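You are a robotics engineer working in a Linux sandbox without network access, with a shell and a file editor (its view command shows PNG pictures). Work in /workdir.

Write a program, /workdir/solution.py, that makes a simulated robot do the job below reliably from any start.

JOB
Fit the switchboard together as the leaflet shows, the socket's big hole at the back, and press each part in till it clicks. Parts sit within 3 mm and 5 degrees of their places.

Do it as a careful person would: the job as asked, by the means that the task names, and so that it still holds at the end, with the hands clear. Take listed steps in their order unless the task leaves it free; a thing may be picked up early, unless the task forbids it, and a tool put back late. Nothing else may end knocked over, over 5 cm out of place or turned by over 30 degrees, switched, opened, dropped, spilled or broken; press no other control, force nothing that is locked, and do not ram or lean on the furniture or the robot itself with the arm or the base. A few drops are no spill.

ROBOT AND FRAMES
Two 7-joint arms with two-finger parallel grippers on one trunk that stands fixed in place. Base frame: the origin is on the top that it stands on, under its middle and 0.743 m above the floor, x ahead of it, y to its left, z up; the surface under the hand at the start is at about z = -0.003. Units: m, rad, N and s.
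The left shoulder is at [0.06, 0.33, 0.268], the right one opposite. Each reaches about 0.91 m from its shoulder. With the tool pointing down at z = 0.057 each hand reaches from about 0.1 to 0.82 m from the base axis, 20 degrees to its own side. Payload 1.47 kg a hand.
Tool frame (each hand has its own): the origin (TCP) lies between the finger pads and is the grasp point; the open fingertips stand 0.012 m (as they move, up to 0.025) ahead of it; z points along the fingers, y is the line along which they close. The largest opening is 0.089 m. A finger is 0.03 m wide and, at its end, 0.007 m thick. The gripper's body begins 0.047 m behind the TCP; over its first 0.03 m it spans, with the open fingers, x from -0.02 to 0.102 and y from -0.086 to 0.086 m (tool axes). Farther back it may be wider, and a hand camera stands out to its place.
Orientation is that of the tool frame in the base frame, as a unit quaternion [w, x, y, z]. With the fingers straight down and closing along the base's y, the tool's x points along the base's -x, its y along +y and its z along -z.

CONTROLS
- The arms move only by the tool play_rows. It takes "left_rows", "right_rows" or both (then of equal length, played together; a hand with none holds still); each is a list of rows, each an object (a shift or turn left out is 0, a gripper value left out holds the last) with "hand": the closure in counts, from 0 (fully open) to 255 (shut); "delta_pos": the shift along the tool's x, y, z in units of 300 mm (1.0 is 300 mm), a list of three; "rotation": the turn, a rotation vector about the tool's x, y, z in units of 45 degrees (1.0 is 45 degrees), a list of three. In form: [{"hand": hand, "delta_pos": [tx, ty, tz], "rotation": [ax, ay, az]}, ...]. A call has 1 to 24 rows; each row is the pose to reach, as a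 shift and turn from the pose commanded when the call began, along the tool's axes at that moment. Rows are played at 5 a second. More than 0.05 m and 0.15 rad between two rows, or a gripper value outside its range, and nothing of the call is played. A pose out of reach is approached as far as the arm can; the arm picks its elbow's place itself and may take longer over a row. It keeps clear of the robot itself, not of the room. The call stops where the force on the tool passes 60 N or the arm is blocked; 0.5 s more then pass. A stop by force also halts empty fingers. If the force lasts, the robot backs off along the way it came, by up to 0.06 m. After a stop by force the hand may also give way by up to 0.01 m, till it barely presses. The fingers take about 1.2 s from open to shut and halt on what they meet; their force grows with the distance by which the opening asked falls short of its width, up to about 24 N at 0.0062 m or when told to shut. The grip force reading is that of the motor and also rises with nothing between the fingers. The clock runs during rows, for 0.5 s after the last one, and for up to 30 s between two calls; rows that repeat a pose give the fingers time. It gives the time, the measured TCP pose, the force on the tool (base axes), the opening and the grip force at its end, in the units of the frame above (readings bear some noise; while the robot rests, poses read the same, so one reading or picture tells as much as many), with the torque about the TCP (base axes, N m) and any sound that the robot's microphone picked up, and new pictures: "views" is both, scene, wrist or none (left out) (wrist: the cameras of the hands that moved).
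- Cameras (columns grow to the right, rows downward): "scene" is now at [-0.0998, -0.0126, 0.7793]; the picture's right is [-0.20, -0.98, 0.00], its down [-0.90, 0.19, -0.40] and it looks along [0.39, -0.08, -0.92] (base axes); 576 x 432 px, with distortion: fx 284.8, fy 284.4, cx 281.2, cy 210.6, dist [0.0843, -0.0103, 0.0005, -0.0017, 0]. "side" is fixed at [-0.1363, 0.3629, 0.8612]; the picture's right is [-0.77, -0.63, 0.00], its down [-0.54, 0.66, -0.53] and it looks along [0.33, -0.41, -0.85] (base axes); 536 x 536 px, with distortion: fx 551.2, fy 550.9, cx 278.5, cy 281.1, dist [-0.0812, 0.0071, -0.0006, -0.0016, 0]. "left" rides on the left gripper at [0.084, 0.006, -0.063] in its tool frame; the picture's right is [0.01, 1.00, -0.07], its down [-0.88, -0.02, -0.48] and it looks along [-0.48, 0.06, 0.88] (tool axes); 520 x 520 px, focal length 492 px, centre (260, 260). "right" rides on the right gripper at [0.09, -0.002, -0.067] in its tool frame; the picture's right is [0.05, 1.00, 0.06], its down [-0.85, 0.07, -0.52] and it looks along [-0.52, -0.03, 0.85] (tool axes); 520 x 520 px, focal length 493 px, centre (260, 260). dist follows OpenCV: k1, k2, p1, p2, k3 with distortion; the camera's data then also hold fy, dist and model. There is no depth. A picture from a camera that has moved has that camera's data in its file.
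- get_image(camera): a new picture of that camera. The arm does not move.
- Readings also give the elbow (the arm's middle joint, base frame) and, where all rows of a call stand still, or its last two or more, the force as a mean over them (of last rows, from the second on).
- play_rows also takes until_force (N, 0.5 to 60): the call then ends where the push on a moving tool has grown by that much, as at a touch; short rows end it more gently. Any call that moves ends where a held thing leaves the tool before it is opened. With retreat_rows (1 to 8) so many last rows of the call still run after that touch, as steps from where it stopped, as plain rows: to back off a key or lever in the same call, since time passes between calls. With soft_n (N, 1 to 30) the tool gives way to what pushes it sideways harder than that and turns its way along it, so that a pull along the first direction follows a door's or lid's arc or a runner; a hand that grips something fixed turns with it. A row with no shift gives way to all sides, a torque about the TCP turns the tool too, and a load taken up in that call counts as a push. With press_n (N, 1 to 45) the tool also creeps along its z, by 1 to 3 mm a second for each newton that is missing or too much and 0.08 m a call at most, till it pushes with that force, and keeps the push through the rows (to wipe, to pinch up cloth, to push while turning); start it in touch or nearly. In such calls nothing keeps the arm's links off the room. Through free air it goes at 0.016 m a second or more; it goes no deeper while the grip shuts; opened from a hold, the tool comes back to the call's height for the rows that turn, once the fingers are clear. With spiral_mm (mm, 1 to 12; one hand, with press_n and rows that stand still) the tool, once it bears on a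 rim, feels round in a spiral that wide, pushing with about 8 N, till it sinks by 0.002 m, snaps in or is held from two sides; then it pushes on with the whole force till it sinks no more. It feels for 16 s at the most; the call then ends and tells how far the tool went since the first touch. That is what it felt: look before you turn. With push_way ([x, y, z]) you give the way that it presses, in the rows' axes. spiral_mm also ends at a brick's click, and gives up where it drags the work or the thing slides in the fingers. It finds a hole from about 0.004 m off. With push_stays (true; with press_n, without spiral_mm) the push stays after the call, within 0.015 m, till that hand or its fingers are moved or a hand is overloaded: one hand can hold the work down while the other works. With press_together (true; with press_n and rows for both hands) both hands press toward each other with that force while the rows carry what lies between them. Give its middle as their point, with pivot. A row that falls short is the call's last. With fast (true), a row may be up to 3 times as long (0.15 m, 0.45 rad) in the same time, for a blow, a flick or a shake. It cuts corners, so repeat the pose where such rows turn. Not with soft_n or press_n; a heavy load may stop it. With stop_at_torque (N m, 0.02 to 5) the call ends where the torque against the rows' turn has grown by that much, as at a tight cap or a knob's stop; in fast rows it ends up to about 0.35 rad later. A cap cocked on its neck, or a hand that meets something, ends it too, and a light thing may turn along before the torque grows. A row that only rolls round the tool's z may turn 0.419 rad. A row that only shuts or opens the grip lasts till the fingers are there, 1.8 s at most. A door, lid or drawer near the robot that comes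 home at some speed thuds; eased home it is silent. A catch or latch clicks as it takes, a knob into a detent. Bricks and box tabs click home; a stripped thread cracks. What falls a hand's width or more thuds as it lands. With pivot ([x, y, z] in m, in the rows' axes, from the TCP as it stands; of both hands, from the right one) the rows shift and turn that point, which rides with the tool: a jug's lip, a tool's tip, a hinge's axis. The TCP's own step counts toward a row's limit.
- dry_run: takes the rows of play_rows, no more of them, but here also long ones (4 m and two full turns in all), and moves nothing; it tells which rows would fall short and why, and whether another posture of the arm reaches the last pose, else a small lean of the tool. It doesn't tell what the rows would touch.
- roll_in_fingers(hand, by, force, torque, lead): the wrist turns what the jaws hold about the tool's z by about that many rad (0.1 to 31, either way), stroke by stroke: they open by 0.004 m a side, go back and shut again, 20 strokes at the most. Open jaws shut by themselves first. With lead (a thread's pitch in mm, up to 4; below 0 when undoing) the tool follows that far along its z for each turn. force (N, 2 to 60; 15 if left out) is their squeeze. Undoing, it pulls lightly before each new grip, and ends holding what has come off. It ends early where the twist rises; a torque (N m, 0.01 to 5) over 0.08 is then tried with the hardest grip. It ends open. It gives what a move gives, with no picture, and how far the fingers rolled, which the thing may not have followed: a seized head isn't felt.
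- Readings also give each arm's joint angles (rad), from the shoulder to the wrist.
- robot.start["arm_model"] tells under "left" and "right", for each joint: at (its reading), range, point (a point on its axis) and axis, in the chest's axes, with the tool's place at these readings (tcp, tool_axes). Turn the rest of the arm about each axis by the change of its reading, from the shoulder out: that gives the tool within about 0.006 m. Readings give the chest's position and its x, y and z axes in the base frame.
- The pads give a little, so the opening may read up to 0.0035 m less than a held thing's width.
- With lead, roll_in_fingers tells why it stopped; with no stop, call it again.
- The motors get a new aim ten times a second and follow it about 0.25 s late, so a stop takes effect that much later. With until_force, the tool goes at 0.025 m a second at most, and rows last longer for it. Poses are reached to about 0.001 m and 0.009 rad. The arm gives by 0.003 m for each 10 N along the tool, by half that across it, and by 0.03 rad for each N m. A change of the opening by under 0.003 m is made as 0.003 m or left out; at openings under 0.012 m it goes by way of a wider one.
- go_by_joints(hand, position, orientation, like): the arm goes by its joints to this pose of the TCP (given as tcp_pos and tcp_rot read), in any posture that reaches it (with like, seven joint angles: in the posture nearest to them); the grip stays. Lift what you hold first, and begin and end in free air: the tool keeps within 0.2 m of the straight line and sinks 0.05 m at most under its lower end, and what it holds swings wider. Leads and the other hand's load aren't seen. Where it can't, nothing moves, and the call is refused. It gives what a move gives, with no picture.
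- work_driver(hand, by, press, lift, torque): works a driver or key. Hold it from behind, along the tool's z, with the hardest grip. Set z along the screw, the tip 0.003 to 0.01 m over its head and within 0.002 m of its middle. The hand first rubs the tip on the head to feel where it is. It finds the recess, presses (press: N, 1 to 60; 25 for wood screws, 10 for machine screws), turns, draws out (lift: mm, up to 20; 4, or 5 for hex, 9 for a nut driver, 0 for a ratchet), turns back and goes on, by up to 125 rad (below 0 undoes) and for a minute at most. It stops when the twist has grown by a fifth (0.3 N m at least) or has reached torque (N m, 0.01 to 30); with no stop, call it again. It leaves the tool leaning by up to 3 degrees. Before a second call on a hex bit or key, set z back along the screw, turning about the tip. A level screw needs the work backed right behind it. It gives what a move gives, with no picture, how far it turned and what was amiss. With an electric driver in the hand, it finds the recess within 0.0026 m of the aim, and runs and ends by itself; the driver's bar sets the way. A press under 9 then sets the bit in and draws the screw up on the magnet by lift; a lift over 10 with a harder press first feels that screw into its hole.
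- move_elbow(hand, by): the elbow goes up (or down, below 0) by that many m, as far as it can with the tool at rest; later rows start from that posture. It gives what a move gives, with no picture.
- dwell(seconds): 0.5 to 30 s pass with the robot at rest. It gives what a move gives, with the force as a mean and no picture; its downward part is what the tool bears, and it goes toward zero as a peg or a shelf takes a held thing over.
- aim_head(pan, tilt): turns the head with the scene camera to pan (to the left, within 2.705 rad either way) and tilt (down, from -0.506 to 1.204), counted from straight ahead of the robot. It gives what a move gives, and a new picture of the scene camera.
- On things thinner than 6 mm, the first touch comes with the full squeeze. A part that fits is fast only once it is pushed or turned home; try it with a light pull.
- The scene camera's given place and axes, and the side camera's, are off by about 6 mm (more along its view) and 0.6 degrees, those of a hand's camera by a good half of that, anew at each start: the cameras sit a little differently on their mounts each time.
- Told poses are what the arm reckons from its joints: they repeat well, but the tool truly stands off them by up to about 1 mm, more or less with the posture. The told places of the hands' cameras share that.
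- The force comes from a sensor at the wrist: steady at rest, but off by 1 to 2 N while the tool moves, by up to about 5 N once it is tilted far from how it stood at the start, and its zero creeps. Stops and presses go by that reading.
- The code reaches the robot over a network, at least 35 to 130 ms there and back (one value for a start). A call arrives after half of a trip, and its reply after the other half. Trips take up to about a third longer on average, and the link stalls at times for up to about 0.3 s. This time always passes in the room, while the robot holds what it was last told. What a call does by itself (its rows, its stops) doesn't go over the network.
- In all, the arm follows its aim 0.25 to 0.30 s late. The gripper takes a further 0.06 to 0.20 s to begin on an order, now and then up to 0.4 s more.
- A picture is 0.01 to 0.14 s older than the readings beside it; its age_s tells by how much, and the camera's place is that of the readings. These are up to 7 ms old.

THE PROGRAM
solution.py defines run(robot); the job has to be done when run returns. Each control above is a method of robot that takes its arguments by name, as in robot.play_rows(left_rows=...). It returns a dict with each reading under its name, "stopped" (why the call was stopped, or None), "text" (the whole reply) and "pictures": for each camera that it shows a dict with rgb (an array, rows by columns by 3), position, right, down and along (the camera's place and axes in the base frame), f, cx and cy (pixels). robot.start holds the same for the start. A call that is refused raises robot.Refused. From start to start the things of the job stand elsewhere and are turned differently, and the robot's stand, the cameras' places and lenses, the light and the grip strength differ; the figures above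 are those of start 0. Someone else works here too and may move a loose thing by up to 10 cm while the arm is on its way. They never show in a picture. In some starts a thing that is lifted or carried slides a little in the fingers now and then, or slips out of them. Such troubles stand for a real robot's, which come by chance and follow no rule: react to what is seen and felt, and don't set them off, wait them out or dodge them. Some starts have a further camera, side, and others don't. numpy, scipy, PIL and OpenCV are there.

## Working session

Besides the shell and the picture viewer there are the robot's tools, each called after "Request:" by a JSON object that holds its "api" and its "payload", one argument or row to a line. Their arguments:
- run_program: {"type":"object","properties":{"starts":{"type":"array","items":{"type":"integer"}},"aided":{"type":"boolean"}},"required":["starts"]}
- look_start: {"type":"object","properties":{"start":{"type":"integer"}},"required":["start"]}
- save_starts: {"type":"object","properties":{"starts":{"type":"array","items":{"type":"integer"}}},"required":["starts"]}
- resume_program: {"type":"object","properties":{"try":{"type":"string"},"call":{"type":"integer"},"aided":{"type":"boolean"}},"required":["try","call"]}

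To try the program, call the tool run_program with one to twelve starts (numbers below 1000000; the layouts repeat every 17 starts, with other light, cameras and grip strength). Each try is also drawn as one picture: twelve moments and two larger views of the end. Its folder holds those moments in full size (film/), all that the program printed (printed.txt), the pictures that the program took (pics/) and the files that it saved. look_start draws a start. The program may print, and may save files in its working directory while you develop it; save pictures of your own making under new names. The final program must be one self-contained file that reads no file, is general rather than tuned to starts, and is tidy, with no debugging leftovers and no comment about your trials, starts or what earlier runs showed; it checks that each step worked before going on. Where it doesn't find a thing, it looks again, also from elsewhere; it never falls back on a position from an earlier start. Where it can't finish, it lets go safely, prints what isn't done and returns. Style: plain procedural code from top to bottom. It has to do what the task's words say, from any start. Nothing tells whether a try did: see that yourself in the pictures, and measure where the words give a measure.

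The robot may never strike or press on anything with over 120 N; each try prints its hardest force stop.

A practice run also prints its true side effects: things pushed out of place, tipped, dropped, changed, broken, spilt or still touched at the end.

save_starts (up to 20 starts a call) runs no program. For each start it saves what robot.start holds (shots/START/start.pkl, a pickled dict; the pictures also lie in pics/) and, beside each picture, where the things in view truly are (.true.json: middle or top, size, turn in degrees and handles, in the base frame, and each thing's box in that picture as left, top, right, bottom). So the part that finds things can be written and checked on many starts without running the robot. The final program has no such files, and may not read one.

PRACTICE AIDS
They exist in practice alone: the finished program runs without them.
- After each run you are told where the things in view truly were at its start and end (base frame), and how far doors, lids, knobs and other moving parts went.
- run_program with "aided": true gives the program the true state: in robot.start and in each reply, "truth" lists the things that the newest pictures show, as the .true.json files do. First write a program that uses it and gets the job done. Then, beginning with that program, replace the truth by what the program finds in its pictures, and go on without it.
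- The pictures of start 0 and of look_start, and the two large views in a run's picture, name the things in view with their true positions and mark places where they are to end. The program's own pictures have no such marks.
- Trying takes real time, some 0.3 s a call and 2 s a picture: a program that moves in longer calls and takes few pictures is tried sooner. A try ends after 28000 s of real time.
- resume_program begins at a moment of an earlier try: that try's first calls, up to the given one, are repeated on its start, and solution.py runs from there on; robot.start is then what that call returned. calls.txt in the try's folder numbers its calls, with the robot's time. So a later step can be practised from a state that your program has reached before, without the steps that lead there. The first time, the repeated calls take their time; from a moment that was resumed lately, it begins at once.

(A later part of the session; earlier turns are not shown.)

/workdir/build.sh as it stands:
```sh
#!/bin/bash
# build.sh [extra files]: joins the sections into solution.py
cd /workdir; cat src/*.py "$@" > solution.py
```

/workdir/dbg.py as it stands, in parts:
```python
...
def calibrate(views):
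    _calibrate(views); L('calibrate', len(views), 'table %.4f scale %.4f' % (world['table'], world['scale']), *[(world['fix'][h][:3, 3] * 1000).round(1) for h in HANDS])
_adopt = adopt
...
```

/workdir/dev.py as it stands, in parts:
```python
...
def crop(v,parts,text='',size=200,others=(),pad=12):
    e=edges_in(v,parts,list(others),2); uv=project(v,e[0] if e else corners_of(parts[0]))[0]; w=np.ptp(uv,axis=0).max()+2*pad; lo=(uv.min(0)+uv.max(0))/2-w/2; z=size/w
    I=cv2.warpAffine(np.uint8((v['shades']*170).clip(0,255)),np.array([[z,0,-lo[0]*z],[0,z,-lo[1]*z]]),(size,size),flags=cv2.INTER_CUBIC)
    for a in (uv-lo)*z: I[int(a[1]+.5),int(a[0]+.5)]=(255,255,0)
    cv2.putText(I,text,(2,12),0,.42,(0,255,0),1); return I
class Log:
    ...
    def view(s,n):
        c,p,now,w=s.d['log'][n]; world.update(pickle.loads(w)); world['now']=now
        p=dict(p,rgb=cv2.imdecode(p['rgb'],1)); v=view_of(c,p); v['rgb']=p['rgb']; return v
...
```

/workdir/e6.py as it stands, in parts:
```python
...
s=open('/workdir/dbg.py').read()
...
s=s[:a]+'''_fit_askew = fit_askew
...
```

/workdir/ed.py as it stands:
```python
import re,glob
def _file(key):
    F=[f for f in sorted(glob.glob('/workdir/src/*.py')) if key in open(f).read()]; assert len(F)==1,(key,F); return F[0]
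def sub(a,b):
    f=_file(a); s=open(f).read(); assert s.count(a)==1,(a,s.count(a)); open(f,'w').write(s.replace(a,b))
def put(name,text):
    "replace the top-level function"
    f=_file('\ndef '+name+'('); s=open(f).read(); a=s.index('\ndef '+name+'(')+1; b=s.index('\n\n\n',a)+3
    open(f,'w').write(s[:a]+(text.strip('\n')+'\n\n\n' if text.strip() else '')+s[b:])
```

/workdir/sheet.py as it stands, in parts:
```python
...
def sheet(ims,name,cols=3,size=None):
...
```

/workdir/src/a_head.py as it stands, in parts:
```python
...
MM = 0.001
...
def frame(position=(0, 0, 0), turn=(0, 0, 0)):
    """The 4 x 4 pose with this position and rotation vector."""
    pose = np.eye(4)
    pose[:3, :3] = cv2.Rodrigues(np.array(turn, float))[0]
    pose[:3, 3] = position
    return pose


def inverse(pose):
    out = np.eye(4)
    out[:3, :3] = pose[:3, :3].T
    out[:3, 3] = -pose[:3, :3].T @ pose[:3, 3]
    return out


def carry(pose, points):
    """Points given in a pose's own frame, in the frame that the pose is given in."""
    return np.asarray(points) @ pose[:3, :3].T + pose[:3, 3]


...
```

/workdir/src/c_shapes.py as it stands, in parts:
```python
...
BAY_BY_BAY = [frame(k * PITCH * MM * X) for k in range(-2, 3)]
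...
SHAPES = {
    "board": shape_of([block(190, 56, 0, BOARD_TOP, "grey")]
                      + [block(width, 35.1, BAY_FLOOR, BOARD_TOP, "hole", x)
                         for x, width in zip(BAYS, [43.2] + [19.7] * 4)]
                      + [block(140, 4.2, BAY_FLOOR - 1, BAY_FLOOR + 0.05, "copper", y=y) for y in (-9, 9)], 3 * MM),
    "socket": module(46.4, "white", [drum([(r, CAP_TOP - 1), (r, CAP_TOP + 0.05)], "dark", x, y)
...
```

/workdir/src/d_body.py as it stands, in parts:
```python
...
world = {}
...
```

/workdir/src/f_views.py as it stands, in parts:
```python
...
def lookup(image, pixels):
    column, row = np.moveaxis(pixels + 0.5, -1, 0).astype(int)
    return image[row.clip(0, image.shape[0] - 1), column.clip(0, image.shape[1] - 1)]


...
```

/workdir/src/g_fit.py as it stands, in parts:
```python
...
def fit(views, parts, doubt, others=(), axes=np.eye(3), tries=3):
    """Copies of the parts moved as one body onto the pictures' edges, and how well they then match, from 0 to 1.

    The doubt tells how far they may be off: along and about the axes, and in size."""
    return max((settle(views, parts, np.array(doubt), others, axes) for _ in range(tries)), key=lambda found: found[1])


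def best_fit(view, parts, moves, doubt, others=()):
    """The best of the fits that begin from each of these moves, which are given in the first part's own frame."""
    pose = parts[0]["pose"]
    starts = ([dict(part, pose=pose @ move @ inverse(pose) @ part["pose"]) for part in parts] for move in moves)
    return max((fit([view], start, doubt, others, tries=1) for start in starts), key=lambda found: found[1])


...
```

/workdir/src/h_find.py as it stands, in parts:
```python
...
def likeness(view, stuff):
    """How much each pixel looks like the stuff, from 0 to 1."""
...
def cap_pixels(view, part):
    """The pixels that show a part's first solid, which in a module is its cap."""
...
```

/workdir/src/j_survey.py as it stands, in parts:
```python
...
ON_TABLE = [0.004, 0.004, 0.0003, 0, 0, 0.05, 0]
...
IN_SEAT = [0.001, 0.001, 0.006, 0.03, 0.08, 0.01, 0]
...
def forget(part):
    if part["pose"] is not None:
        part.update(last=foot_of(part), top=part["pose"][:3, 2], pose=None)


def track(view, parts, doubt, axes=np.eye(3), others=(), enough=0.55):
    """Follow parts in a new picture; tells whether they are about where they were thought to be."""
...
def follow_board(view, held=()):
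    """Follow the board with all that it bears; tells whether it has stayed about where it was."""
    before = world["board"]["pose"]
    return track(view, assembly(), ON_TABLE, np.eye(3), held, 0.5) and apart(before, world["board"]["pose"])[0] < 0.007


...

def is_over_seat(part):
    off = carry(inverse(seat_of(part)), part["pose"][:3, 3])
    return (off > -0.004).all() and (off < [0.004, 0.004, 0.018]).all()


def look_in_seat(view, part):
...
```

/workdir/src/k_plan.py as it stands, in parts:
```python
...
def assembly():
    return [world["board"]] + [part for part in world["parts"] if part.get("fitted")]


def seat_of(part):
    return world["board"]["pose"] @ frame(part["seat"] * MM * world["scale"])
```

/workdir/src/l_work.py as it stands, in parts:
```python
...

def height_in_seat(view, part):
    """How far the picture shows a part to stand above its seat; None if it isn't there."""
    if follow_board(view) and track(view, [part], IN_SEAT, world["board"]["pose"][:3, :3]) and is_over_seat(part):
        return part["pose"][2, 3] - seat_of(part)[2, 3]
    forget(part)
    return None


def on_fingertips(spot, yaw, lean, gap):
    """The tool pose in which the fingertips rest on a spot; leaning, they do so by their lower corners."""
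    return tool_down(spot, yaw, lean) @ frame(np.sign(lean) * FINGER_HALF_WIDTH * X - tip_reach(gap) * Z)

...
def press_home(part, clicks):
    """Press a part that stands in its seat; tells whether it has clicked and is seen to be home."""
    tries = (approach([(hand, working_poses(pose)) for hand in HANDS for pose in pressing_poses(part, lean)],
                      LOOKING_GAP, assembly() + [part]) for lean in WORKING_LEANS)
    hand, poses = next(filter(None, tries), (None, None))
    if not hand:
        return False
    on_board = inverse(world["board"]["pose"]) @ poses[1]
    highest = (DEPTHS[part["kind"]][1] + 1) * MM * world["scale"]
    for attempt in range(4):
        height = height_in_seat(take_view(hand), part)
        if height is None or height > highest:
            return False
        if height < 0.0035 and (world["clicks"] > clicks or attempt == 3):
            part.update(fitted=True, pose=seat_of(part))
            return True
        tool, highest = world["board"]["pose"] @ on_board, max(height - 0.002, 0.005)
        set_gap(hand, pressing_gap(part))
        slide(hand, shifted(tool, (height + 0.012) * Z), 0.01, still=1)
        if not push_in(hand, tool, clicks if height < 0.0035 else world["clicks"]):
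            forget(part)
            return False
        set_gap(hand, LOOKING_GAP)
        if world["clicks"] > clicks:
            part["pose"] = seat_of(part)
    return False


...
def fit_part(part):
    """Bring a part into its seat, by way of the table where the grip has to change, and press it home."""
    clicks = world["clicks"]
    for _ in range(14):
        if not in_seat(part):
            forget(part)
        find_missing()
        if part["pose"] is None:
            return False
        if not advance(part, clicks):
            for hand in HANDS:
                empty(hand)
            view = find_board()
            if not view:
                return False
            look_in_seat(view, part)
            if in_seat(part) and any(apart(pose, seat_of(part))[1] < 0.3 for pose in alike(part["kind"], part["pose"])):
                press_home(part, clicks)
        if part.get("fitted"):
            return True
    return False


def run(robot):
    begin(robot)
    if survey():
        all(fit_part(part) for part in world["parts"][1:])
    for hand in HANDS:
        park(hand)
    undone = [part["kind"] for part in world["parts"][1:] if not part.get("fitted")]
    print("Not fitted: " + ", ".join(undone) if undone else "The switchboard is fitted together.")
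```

View /workdir/v/a.png

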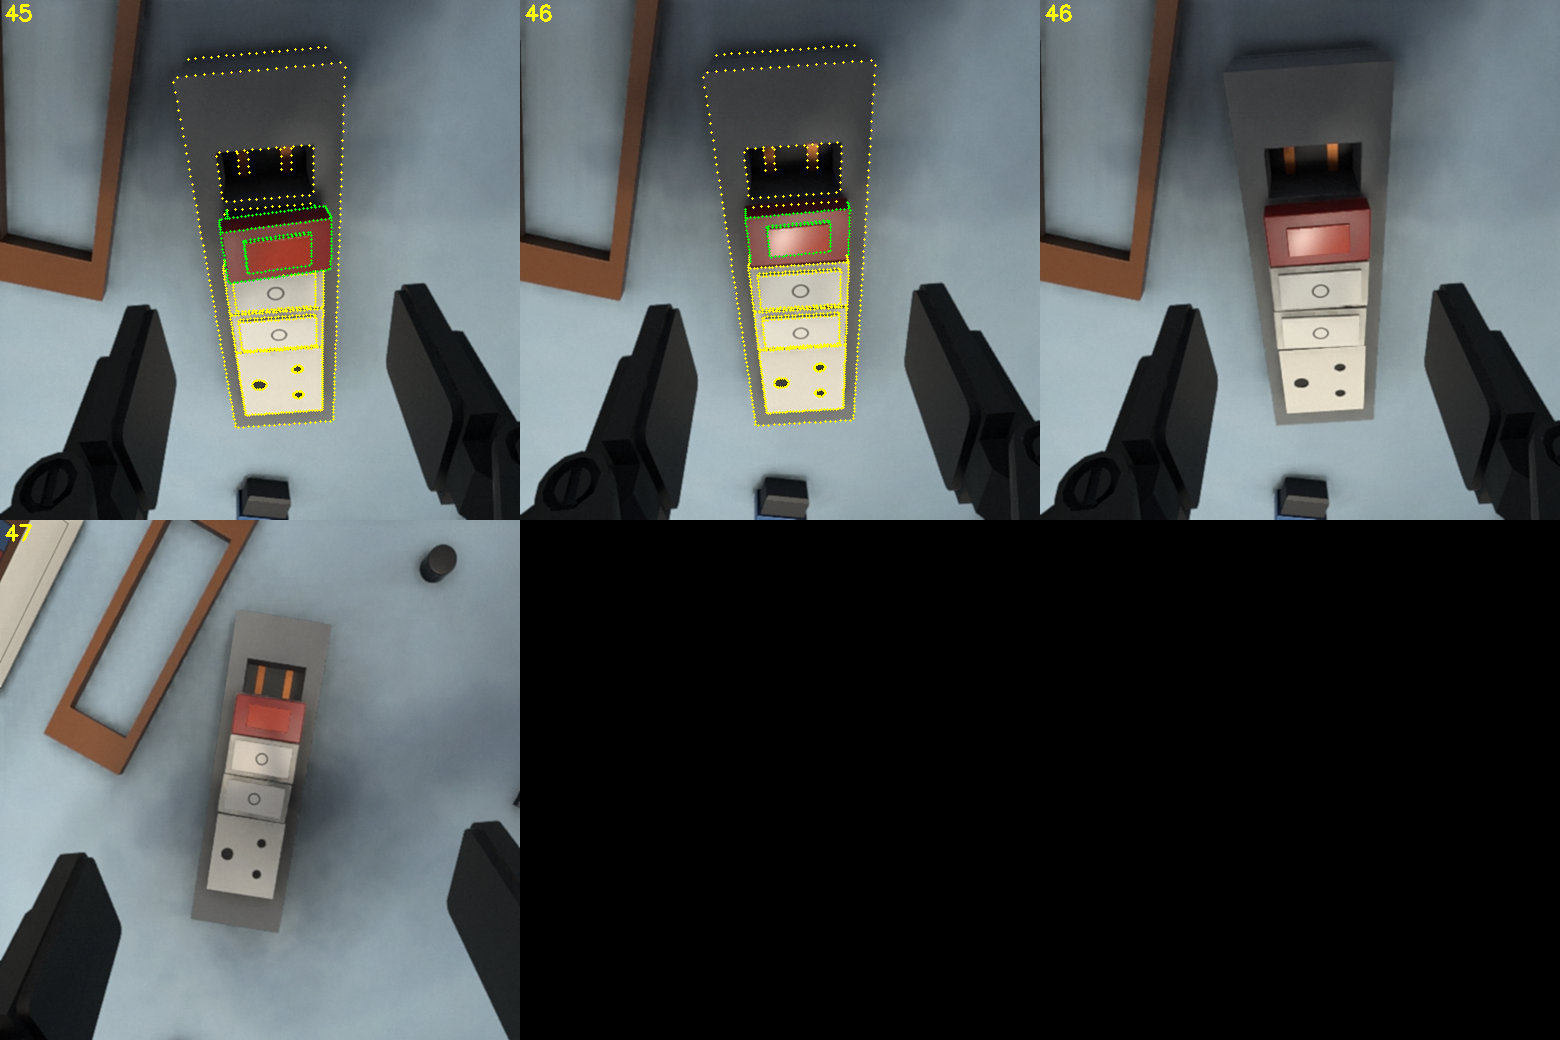

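```bash
cd /workdir && cat > t40.py <<'E'
from dev import *
l=Log(sys.argv[1]); view=l.view(int(sys.argv[2])); part=world['parts'][int(sys.argv[3])]
slides, doubt = BAY_BY_BAY * 3, np.multiply(ON_TABLE, 2)
b=world['board']['pose'].copy()
seen, match = best_fit(view, assembly(), slides, doubt)
for p, copy in zip(assembly(), seen): p["pose"] = copy["pose"]
follow_board(view); print(match, (inverse(b)@world['board']['pose'])[:3,3]*1000)
starts = [dict(part, pose=seat_of(part) @ frame(height * MM * Z, yaw * Z)) for height in (1, 7, 13) for yaw in (0, np.pi)]
ims=[]
for start in starts:
    (s,),m=fit([view], [start], np.multiply(IN_SEAT, 1.5), assembly(), world["board"]["pose"][:3, :3])
    stuff, pixels = SHAPES[part["kind"]]["solids"][0]["stuff"], cap_pixels(view, s)
    print('%.2f'%m,(inverse(seat_of(part))@s['pose'])[:3,3]*1000,len(pixels),lookup(likeness(view, stuff), pixels).mean(), lookup(view['tint'],pixels).mean(0))
    ims.append(crop(view,[s],'%.2f'%m,250,assembly()))
sheet(ims,'a',6)
E
export OMP_NUM_THREADS=1; python t40.py 030_start52 47 4; sed -n '/^def against_table/,$p' src/f_views.py; sed -n '/^def cap_pixels/,/^$/p' src/h_find.py
```

```text
0.8007992 [-0.2226  0.0276  0.1614]
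0.75 [-0.0818 -0.094  -7.0037] 45 1.0 [-0.1235  0.8718 -0.2796]
0.75 [-0.0527 -0.1139 -6.942 ] 45 1.0 [-0.1095  0.8635 -0.2768]
0.74 [-0.0943 -0.1018 -6.2941] 45 1.0 [-0.1238  0.8719 -0.2798]
0.75 [-0.0959 -0.091  -6.2923] 45 1.0 [-0.1101  0.8642 -0.2769]
0.73 [-0.1249 -0.0843 -5.5719] 45 1.0 [-0.1237  0.8719 -0.2798]
0.73 [-0.058  -0.0822 -5.5824] 45 1.0 [-0.1102  0.8643 -0.2769]
def against_table(view):
    """Each pixel's lightness, warmth and greenness against the table top near it, and where that lies bare."""
    mixer = np.array([[1 / 3, 1 / 3, 1 / 3], [1, 0, -1], [-0.5, 1, -0.5]], np.float32)
    tint = np.log(view["shades"]) @ mixer.T
    soft = cv2.GaussianBlur(tint, (0, 0), 1.3)
    rough = cv2.morphologyEx(soft[..., 0], cv2.MORPH_GRADIENT, np.ones((9, 9)))
    plain = (rough < 0.14) & (soft[..., 0] > np.percentile(soft[..., 0], 90) - 0.7)
    ground = ground_points(0.02).reshape(-1, 3)
    pixels, seen = sight(view, ground)
    nearest = np.argsort(np.linalg.norm(ground - view["told"][:3, 3], axis=1) + 9 * ~(seen & lookup(plain, pixels)))
    samples = lookup(soft, pixels[nearest[:np.clip(seen.sum() // 2, 1, 400)]])[:, 1:]
    votes = (np.linalg.norm(samples[:, None] - samples, axis=2) < 0.07).sum(1) * np.exp(-3 * samples[:, 0])
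    bare = np.linalg.norm(soft[..., 1:] - samples[votes.argmax()], axis=2) < 0.07
    for _ in range(6):
        table = spread(soft, bare & (rough < 0.14))
        light, warm, green = np.moveaxis(soft - table, -1, 0)
        bare = (np.hypot(warm, 1.5 * green) < 0.1) & (np.abs(light + 0.15) < 0.4) & (view["robot"] > 8)
    return tint - table, bare


def cap_pixels(view, part):
    """The pixels that show a part's first solid, which in a module is its cap."""
    pairs = face_points(part["kind"])[SHAPES[part["kind"]]["solids"][0]["stuff"]]
    points, eye = carry(part["pose"], pairs[:, 0] * size_of(part)), camera_pose(view)[:3, 3]
    pixels, seen = sight(view, points)
    facing = (unit(eye - points) @ part["pose"][:3, :3] * pairs[:, 1]).sum(1) > 0.3
    return pixels[seen & facing & ~covered([part], points, eye)]
```

```bash
cd /workdir && python - <<'E'
from ed import *
put('is_over_seat','''
def is_over_seat(part):
    x, y, z = carry(inverse(seat_of(part)), part["pose"][:3, 3])
    return max(abs(x), abs(y)) < 0.004 and -0.012 < z < 0.018
''')
put('height_in_seat','''
def height_in_seat(view, part):
    """How far the picture shows a part to stand above its seat; None if it isn't there."""
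    on_seat = inverse(seat_of(part)) @ part["pose"]
    if follow_board(view):
        part["pose"] = seat_of(part) @ on_seat
        if track(view, [part], IN_SEAT, world["board"]["pose"][:3, :3]) and is_over_seat(part):
            return max(part["pose"][2, 3] - seat_of(part)[2, 3], 0)
    forget(part)
    return None
''')
sub('''        if part["pose"] is None:
            return False
        if not advance''','''        if part["pose"] is None:
            part["pose"] = seat_of(part)  # The one place left where it can be, which the fingertips will tell.
            return press_home(part, clicks)
        if not advance''')
E
cat src/k_plan.py src/e_motion.py
```

```text
# ---------------------------------------------------------------- choosing grips

LEAN_STEP = np.radians(82.75 / 6)
LEAN_LIMITS = (-0.52, 1.0)
HOVER = 0.05

# Let go at one of these tilts, from so many mm up, a part falls onto its side or its foot.
TIPPINGS = {"cover": [], "knob": [(-2.05 * Y, 3), (-0.49 * Y, 3)]} | dict.fromkeys(CAPS, [(-1.93 * Y, 0)])

# The ways to pinch a part: the turn of the closing line from its y, then in mm its width there and
# the bounds for the fingertips' corners: across, lowest and highest.
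NARROW_PINCHES = [(0, 40, 9, 12, 30), (np.pi / 2, 22.7, 17.5, 12, 30)]
PINCHES = {"socket": [(0, 40, 20.5, 14, 28), (np.pi / 2, 46.4, 17.5, 14, 28)],
           "switch": NARROW_PINCHES, "pilot light": NARROW_PINCHES, "dimmer": NARROW_PINCHES,
           "cover": [(0, 56, 90, 1.8, 7.2)], "knob": [(0, 18, 30, 2, 13)]}


def grips_for(kind):
    """Tool poses in the part's frame, from all round each closing line, with a roomy and a tight opening."""
    grips, scale = [], world["scale"]
    angles = [0] if kind == "cover" else np.arange(14) * LEAN_STEP
    shifts = [0, 0.035] if kind == "cover" else [0]
    for (turn, *sizes), side, angle, shift in itertools.product(PINCHES[kind], (0, np.pi), angles, shifts):
        width, across, lowest, highest = np.array(sizes) * MM * scale
        sine, cosine = abs(np.sin(angle)), np.cos(angle)
        tip = [shift + max(FINGER_HALF_WIDTH * abs(cosine) - across, -0.02 * sine), 0,
               lowest + FINGER_HALF_WIDTH * sine if cosine > -0.4 else highest - FINGER_HALF_WIDTH * sine]
        if kind == "knob" and angle > 1:
            tip = (lowest + highest) / 2 * Z - 1.5 * MM * np.array([sine, 0, cosine])
        plane = frame(turn=(turn + side) * Z)
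        for hand, yaw, (play, cost) in itertools.product(HANDS, (0, np.pi), ((0.02, 0), (0.009, 1))):
            tips = plane @ frame(tip, angle * Y) @ tool_down((0, 0, 0), yaw)
            grips.append({"hand": hand, "tool": tips @ frame(-tip_reach(width) * Z), "width": width,
                          "opening": width + play, "toward": plane[:3, 0],
                          "corners": carry(tips, [FINGER_HALF_WIDTH * X, -FINGER_HALF_WIDTH * X]),
                          "cost": cost + 30 * shift + 0.5 * (cosine < -0.4)})
    return grips


def lean_cost(part, pose, grip, seated):
    """How awkward a grip is on the part in this pose, obstacles aside."""
    tool = pose @ grip["tool"]
    lean = np.arctan2(tool[2, 0], -tool[2, 2])
    if abs(tool[2, 1]) > 0.1 or not LEAN_LIMITS[0] < lean < LEAN_LIMITS[1]:
        return np.inf
    if carry(pose, grip["corners"])[:, 2].min() < world["table"] + MM:
        return np.inf
    if seated and PINCHES[part["kind"]] is NARROW_PINCHES:
        if pose[:3, :3] @ grip["toward"] @ world["board"]["pose"][:3, 0] < 0.5:
            return np.inf
    return 1 + grip["cost"] + (1.5 if seated else 0.4) * lean ** 2


def working_poses(tool, upright=True):
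    """The pose from which the tool comes, straight above or partly back along the fingers, and the pose itself."""
    return [shifted(tool, HOVER * (Z if upright else 0.5 * (Z - tool[:3, 2]))), tool]


def free_spots(part, seat):
    """Roomy places on the table for setting a part down, each with its cost."""
    grid = np.array(list(itertools.product(np.arange(0.05, 0.6, 0.02), np.arange(-0.8, 0.8, 0.02), [0.02], [0])))
    grid[:, 2] += world["table"]
    overhang = max(part_box(part)[1][0] - 0.04, 0)
    from_parts = box_gaps(grid[:, None], part_boxes([part])) - overhang
    from_rest = np.minimum(room_gaps(grid[:, None]), box_gaps(grid[:, None], STAND_BOXES) - 0.04) - overhang
    detour = sum(np.linalg.norm(grid[:, :2] - pose[:2, 3], axis=1) for pose in (part["pose"], seat))
    costs = np.where((from_parts > 0.05) & (from_rest > 0.06),
                     detour + 8 * (0.14 - from_rest).clip(0, None) + 10 * (0.08 - from_parts).clip(0, None), np.inf)
    spots = []
    while len(spots) < 7 and costs.min() < np.inf:
        spots.append((grid[costs.argmin(), :2], costs.min()))
        costs[np.linalg.norm(grid[:, :2] - spots[-1][0], axis=1) < 0.09] = np.inf
    return spots


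def next_move(part, seat):
    """The first move of the best chain of pick-ups and set-downs that ends at the seat, or None.

    Places and grips are the nodes of a graph; an edge is weighed exactly once a best chain uses it."""
    kind, grips = part["kind"], grips_for(part["kind"])
    tilts = [(tilt, 0, 0) for tilt in RESTS[kind]] + [(tilt, rise, 2) for tilt, rise in TIPPINGS[kind]]
    starts = [(pose, 0) for pose in alike(kind, part["pose"])]
    stages = [(shifted(resting(kind, spot, yaw, tilt), rise * MM * Z), cost / 2 + extra)
              for spot, cost in free_spots(part, seat) for yaw in COMPASS for tilt, rise, extra in tilts]
    goals = [(pose, 0) for pose in alike(kind, seat)]
    if is_toppled_socket(part):
        goals = [(pose, cost) for pose, cost in stages if pose[2, 2] > 0.9]
    places, ends = starts + goals + stages, range(len(starts), len(starts + goals))
    seated = [apart(pose, seat)[0] < 0.03 for pose, _ in places]
    known = np.array([[cost + lean_cost(part, pose, grip, seated[p]) for grip in grips]
                      for p, (pose, cost) in enumerate(places)])
    costs, postures = known + 0.6, {}
    while goals:
        rows, columns = np.nonzero(costs < np.inf)
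        graph = csr_matrix((costs[rows, columns], (rows, columns + len(places))), (sum(costs.shape),) * 2)
        lengths, before, _ = dijkstra(graph, False, ends, True, min_only=True)
        chain = [lengths[:len(starts)].argmin()]
        if lengths[chain[0]] == np.inf:
            break
        while chain[-1] not in ends:
            chain.append(before[chain[-1]])
        edges = [(min(pair), max(pair) - len(places)) for pair in zip(chain, chain[1:])]
        fresh = [edge for edge in edges if edge not in postures]
        if not fresh:
            return {"grip": grips[edges[0][1]], "from": places[chain[0]][0], "to": places[chain[2]][0],
                    "seats": seated[chain[2]], "posture": postures[edges[0]], "moves": len(chain) // 2}
        p, g = min(fresh)
        cost, postures[p, g] = reach(grips[g]["hand"], working_poses(places[p][0] @ grips[g]["tool"], seated[p]),
                                     grips[g]["opening"], [part] + assembly() * int(seated[p]))
        costs[p, g] = known[p, g] + cost
    return None


def assembly():
    return [world["board"]] + [part for part in world["parts"] if part.get("fitted")]


def seat_of(part):
    return world["board"]["pose"] @ frame(part["seat"] * MM * world["scale"])


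# ---------------------------------------------------------------- moving

def holds(hand):
    held = world["held"][hand]
    return bool(held) and abs(gap_now(hand) - held["grip"]["width"]) < 0.006


def call(control, **arguments):
    """Use one of the robot's controls, and keep up with its readings, the clicks and what the hands carry."""
    reply = getattr(world["robot"], control)(**arguments)
    carrying = [hand for hand in HANDS if holds(hand)]
    world["now"].update(reply)
    world["clicks"] += any(sound in str(reply.get("heard")) for sound in ("snap", "click"))
    for hand in carrying:
        world["held"][hand]["part"]["pose"] = tool_pose(hand) @ world["held"][hand]["in_hand"]
    return reply


def tightness(clearance):
    return np.where(clearance < 0, np.inf, (1 - clearance / 0.025).clip(0, None) ** 2)


def strain(postures):
    """Least for an elbow that stands high, with all joints well inside their ranges."""
    spare = np.minimum(postures - JOINT_LOW, JOINT_HIGH - postures)
    upper = link_frames(postures)[2]
    return (3 * upper[:, 2, 1] ** 2 + (postures ** 2) @ [0.02, 0.15, 0.15, 0, 0.12, 0, 0.01]
            + ((1 - spare / 0.3).clip(0, None) ** 2).sum(1))


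def is_barred(hand, pose):
    """Whether the robot has declined to go to a pose like this one."""
    return any(one == hand and np.less(apart(pose, other), (0.012, 0.15)).all() for one, other in world["barred"])


def reach(hand, poses, gap, touching=()):
    """The cost of passing through these nearby poses, and the best posture for the first; inf if there is none."""
    cost = tightness(hand_clearance(hand, np.array(poses), gap, touching).min())
    if cost == np.inf or any(is_barred(hand, pose) for pose in poses):
        return np.inf, None
    first = postures_for(hand, poses[0])
    order = np.argsort(strain(first))
    first = first[np.r_[order[:20:2], order[20:120:10]]]
    costs, postures = np.full(len(first), cost), first
    for pose in poses:
        options = postures_for(hand, pose)
        if not len(options):
            return np.inf, None
        steps = np.abs(postures[:, None] - options).max(2)
        postures = options[steps.argmin(1)]
        costs += np.where(steps.min(1) < 0.6, 0, np.inf)
        costs += (strain(postures) + tightness(arm_clearance(hand, postures, gap, PARKED))) / len(poses)
    return costs.min(), first[costs.argmin()]


def travel_clearance(hand, postures):
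    poses, gap, held = tool_poses(hand, postures), gap_now(hand), world["held"][hand]
    lowest = hand_balls(hand, gap)[1]
    if held:
        points = carry(held["in_hand"], SHAPES[held["part"]["kind"]]["points"][::8] * world["scale"])
        lowest = np.vstack([lowest, np.c_[points, np.full(len(points), 2 * MM)]])
    lowest = placed(poses, lowest)
    return np.min([hand_clearance(hand, poses, gap), arm_clearance(hand, postures, gap, posture_now(OTHER[hand])),
                   lowest[..., 2].min(1) - world["table"] - 0.035, room_gaps(lowest), ball_gaps(lowest, MAST_BALLS),
                   box_gaps(lowest, part_boxes() + STAND_BOXES)], axis=0)


def leg_is_clear(hand, start, end):
    """Whether the straight way in joint space is free; near its ends it may be as tight as they are."""
    length = np.abs(end - start).max()
    along = np.linspace(0, 1, int(length / 0.04) + 2)
    clearance = travel_clearance(hand, start + along[:, None] * (end - start))
    needed = np.minimum(clearance[0] + 0.02 * length * along, clearance[-1] + 0.02 * length * (1 - along))
    return (clearance >= np.minimum(needed - 0.003, 0.012)).all()


def waypoints(hand, ends, scatter):
    """Free postures that a way between two postures might pass through."""
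    stops = []
    for end in ends:
        for rise in (0.06, 0.13, 0.2, 0.3):
            options = postures_for(hand, shifted(tool_poses(hand, end)[0], rise * Z))
            stops += sorted(options, key=lambda option: np.abs(option - end).sum())[:1]
    for share in (0, 0.5, 1):
        middle = ends[0] + share * (ends[1] - ends[0])
        bearing = heading(link_frames(middle)[4][0, :3, 3] - SHOULDER)
        for lean, bend in ((-0.2, 2.55), (-0.35, 2.45), (-0.45, 2.1), (-0.4, 1.7)):
            stops.append([bearing, lean, 0, bend, 0, np.pi - lean - bend, middle[6]])
    stops = np.array(stops)
    extra = stops[world["random"].integers(len(stops), size=scatter)] + world["random"].normal(0, 0.3, (scatter, 7))
    stops = np.vstack([stops, extra]).clip(JOINT_LOW + 0.1, JOINT_HIGH - 0.1)
    return stops[travel_clearance(hand, stops) > 0.008]


def find_way(hand, goal, scatter):
    """The shortest chain of free legs from the present posture to the goal, or None."""
    ends = np.array([posture_now(hand), goal])
    nodes = np.vstack([ends, waypoints(hand, ends, scatter)])
    places = tool_poses(hand, nodes)[:, :3, 3]
    lengths = (0.2 + np.abs(nodes[:, None] - nodes).max(2) + 4 * np.linalg.norm(places[:, None] - places, axis=2))
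    checked = set()
    for _ in range(150):
        before = dijkstra(lengths, indices=1, return_predecessors=True)[1]
        if before[0] < 0:
            return None
        chain = [0]
        while chain[-1] != 1:
            chain.append(before[chain[-1]])
        for a, b in zip(chain, chain[1:]):
            if (a, b) not in checked and not leg_is_clear(hand, nodes[a], nodes[b]):
                lengths[a, b] = lengths[b, a] = 0
                break
            checked.add((a, b))
        else:
            return nodes[chain]
    return None


def go_leg(hand, start, end):
    """Go straight in joint space, in halves where the tool would swing wide or the move is refused."""
    poses = tool_poses(hand, np.linspace(start, end, 15))
    path, middle = poses[:, :3, 3], (start + end) / 2
    strays = np.linalg.norm(path - np.linspace(path[0], path[-1], 15), axis=1).max() > 0.15
    if not strays and path[:, 2].min() > path[[0, -1], 2].min() - 0.03:
        try:
            reply = call("go_by_joints", hand=hand, position=path[-1].tolist(), like=end.tolist(),
                         orientation=np.roll(Rotation.from_matrix(poses[-1, :3, :3]).as_quat(), 1).tolist())
            world["aim"][hand] = poses[-1]
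            return not reply["stopped"] and np.abs(posture_now(hand) - end).max() < 0.35
        except world["robot"].Refused:
            if np.abs(end - start).max() < 0.4:
                return False
    return go_leg(hand, start, middle) and go_leg(hand, middle, end)


def travel(hand, goal):
    """Bring the arm into a posture by a free way; tells whether the tool got there."""
    for scatter in (0, 25, 60):
        way = find_way(hand, goal, scatter)
        if way is not None:
            all(go_leg(hand, a, b) for a, b in zip(way, way[1:]))
            distance, angle = apart(tool_pose(hand), tool_poses(hand, goal)[0])
            if distance < 0.005 and angle < 0.03:
                return True
    return False


def park(hand):
    """Stand the arm upright over its foot, out of the other one's way."""
    return np.abs(posture_now(hand) - PARKED).max() < 0.5 or travel(hand, PARKED)


def slide(hand, pose, step=0.02, still=0, **options):
    """Move the tool along a straight line."""
    distance, angle = apart(world["aim"][hand], tool_pose(hand))
    start = world["aim"][hand] if push_now(hand) > 10 or (distance < 0.002 and angle < 0.02) else tool_pose(hand)
    distance, angle = apart(start, pose)
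    count = min(int(max(distance / step, angle / 0.1)) + 1, 24 - still)
    change = inverse(start) @ pose
    rows = [{"delta_pos": (share * change[:3, 3] / 0.3).tolist(),
             "rotation": (share * turn_of(change) / (np.pi / 4)).tolist()}
            for share in np.minimum(np.arange(1, count + still + 1) / count, 1)]
    reply = call("play_rows", **{hand + "_rows": rows}, **options)
    world["aim"][hand] = tool_pose(hand) if reply["stopped"] else pose
    if "out of reach" in reply["text"] and apart(tool_pose(hand), pose)[0] > 0.004:
        world["barred"].append((hand, pose))
    return reply


def set_gap(hand, gap):
    closure = int(np.clip(round(255 * (1 - gap / FULL_GAP)), 0, 255))
    return call("play_rows", **{hand + "_rows": [{"hand": closure}] * 2})


def work_at(hand, posture, gap):
    """Bring the arm into a posture with the other one out of its way, and an empty hand to this opening."""
    change = 0 if world["held"][hand] else gap - gap_now(hand)
    if change < -0.002:
        set_gap(hand, gap)
    arrived = park(OTHER[hand]) and travel(hand, posture)
    if not arrived:
        world["barred"].append((hand, tool_poses(hand, posture)[0]))
    elif change > 0.002:
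        set_gap(hand, gap)
    return arrived


def approach(options, gap, touching=()):
    """Go to the first pose of the easiest option (hand, poses) and tell which that is; None if none can be reached."""
    rated = []
    for hand, poses in options:
        cost, posture = reach(hand, poses, gap, touching)
        if cost < np.inf:
            swing = np.abs(posture - posture_now(hand)).max() + np.abs(PARKED - posture_now(OTHER[hand])).max()
            rated.append((cost + 0.2 * swing, posture, (hand, poses)))
    for _, posture, option in sorted(rated, key=lambda one: one[0])[:3]:
        if work_at(option[0], posture, gap):
            return option
    return None


def withdraw(hand, pose):
    """Move the tool away from the work, going on after a stop."""
    return any(not slide(hand, pose, 0.012)["stopped"] for _ in range(3))


def lower(hand, pose, force=5, step=0.003):
    """Go slowly to a pose, or till that force is met; tells how far above the pose the tool ends."""
    slide(hand, pose, step, until_force=force)
    return tool_pose(hand)[2, 3] - pose[2, 3]


def bear_down(hand, pose, force):
    """Push straight down with that force, keeping over a pose; tells how far above the pose the tool ends.

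    Under such a load the arm gives upward and away from its shoulder, so the aim leads the other way."""
    place = tool_pose(hand)[:3, 3]
    out, astray = (place - [carry(MIRROR[hand], SHOULDER), pose[:3, 3]]) * [1, 1, 0]
    give = MM * (0.32 * unit(out) + (0.3 + 1.3 * out @ out) * Z)
    slide(hand, shifted(world["aim"][hand], (push_now(hand) - force) * give - astray), 1.5 * MM, still=2)
    return tool_pose(hand)[2, 3] - pose[2, 3]
```

```bash
cd /workdir && python - <<'E'
from ed import *
sub('''            part.update(fitted=True, pose=seat_of(part))''','''            part.update(fitted=True, clicked=world["clicks"] > clicks, pose=seat_of(part))''')
sub('''    """Press a part that stands in its seat; tells whether it has clicked and is seen to be home."""''','''    """Press a part that stands in its seat till it clicks, three times at most; tells whether it is seen to be home."""''')
sub('''    undone = [part["kind"] for part in world["parts"][1:] if not part.get("fitted")]
    print("Not fitted: " + ", ".join(undone) if undone else "The switchboard is fitted together.")''','''    undone = [part["kind"] + (" (in place, but no click was heard)" if part.get("fitted") else "")
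              for part in world["parts"][1:] if not part.get("clicked")]
    print("Not fitted: " + ", ".join(undone) if undone else "The switchboard is fitted together.")''')
E
sed -i "s/    _calibrate(views); L('calibrate', len(views),/    r = _calibrate(views); L('calibrate', len(views), ''.join('+' if a else '-' for a in r),/; s/for h in HANDS\])$/for h in HANDS]); return r/" dbg.py && grep -n "_calibrate" dbg.py && ./build.sh dbg.py && python -c "import solution" && cat st.sh an.sh
```

```text
63:_calibrate = calibrate
65:    r = _calibrate(views); L('calibrate', len(views), ''.join('+' if a else '-' for a in r), 'table %.4f scale %.4f' % (world['table'], world['scale']), *[(world['fix'][h][:3, 3] * 1000).round(1) for h in HANDS]); return r
for d in runs/$1_start*; do echo == $d $(tail -1 $d/printed.txt | cut -c1-50); grep "TOSS\|stray_cloud\|fish_out ->\|Error\|fit_part(\|insert ->\|press_home -> F\|drag ->\|find_askew(\|pick_up -> F\|set_down ->\|find_board -> N" $d/log.txt | grep "^\[\|Error" | sed 's/  */ /g; s/^\[\([0-9]*\) [0-9]*\]/\1/; s/fit_part/#/; s/ -> /:/; s/True/T/; s/False/F/; s/stray_cloud/askew/; s/TOSS.*/TOSS/' | tr '\n' ';' | cut -c1-${2:-900}; echo; done
#!/bin/bash
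# an.sh NNN : anomalies per try
for d in runs/$1_start*; do echo "== $d $(tail -1 $d/log.txt) refused $(grep -c REFUSED $d/log.txt)"; grep "insert -> F\|press_home -> F\|pick_up -> F\|set_down -> F\|drag(\|SHORT\|held thing\|its limit\|Traceback\|follow_board\|work_at\|blocked\|thud" $d/log.txt | sed 's/  */ /g; s/play_rows//; s/stopped in row//; s/until_force/uf/; s/(.*-> False/ F/; s/-> False/F/' | cut -c1-${2:-60} | head -${3:-14} | tr '\n' ';'; echo; done
```

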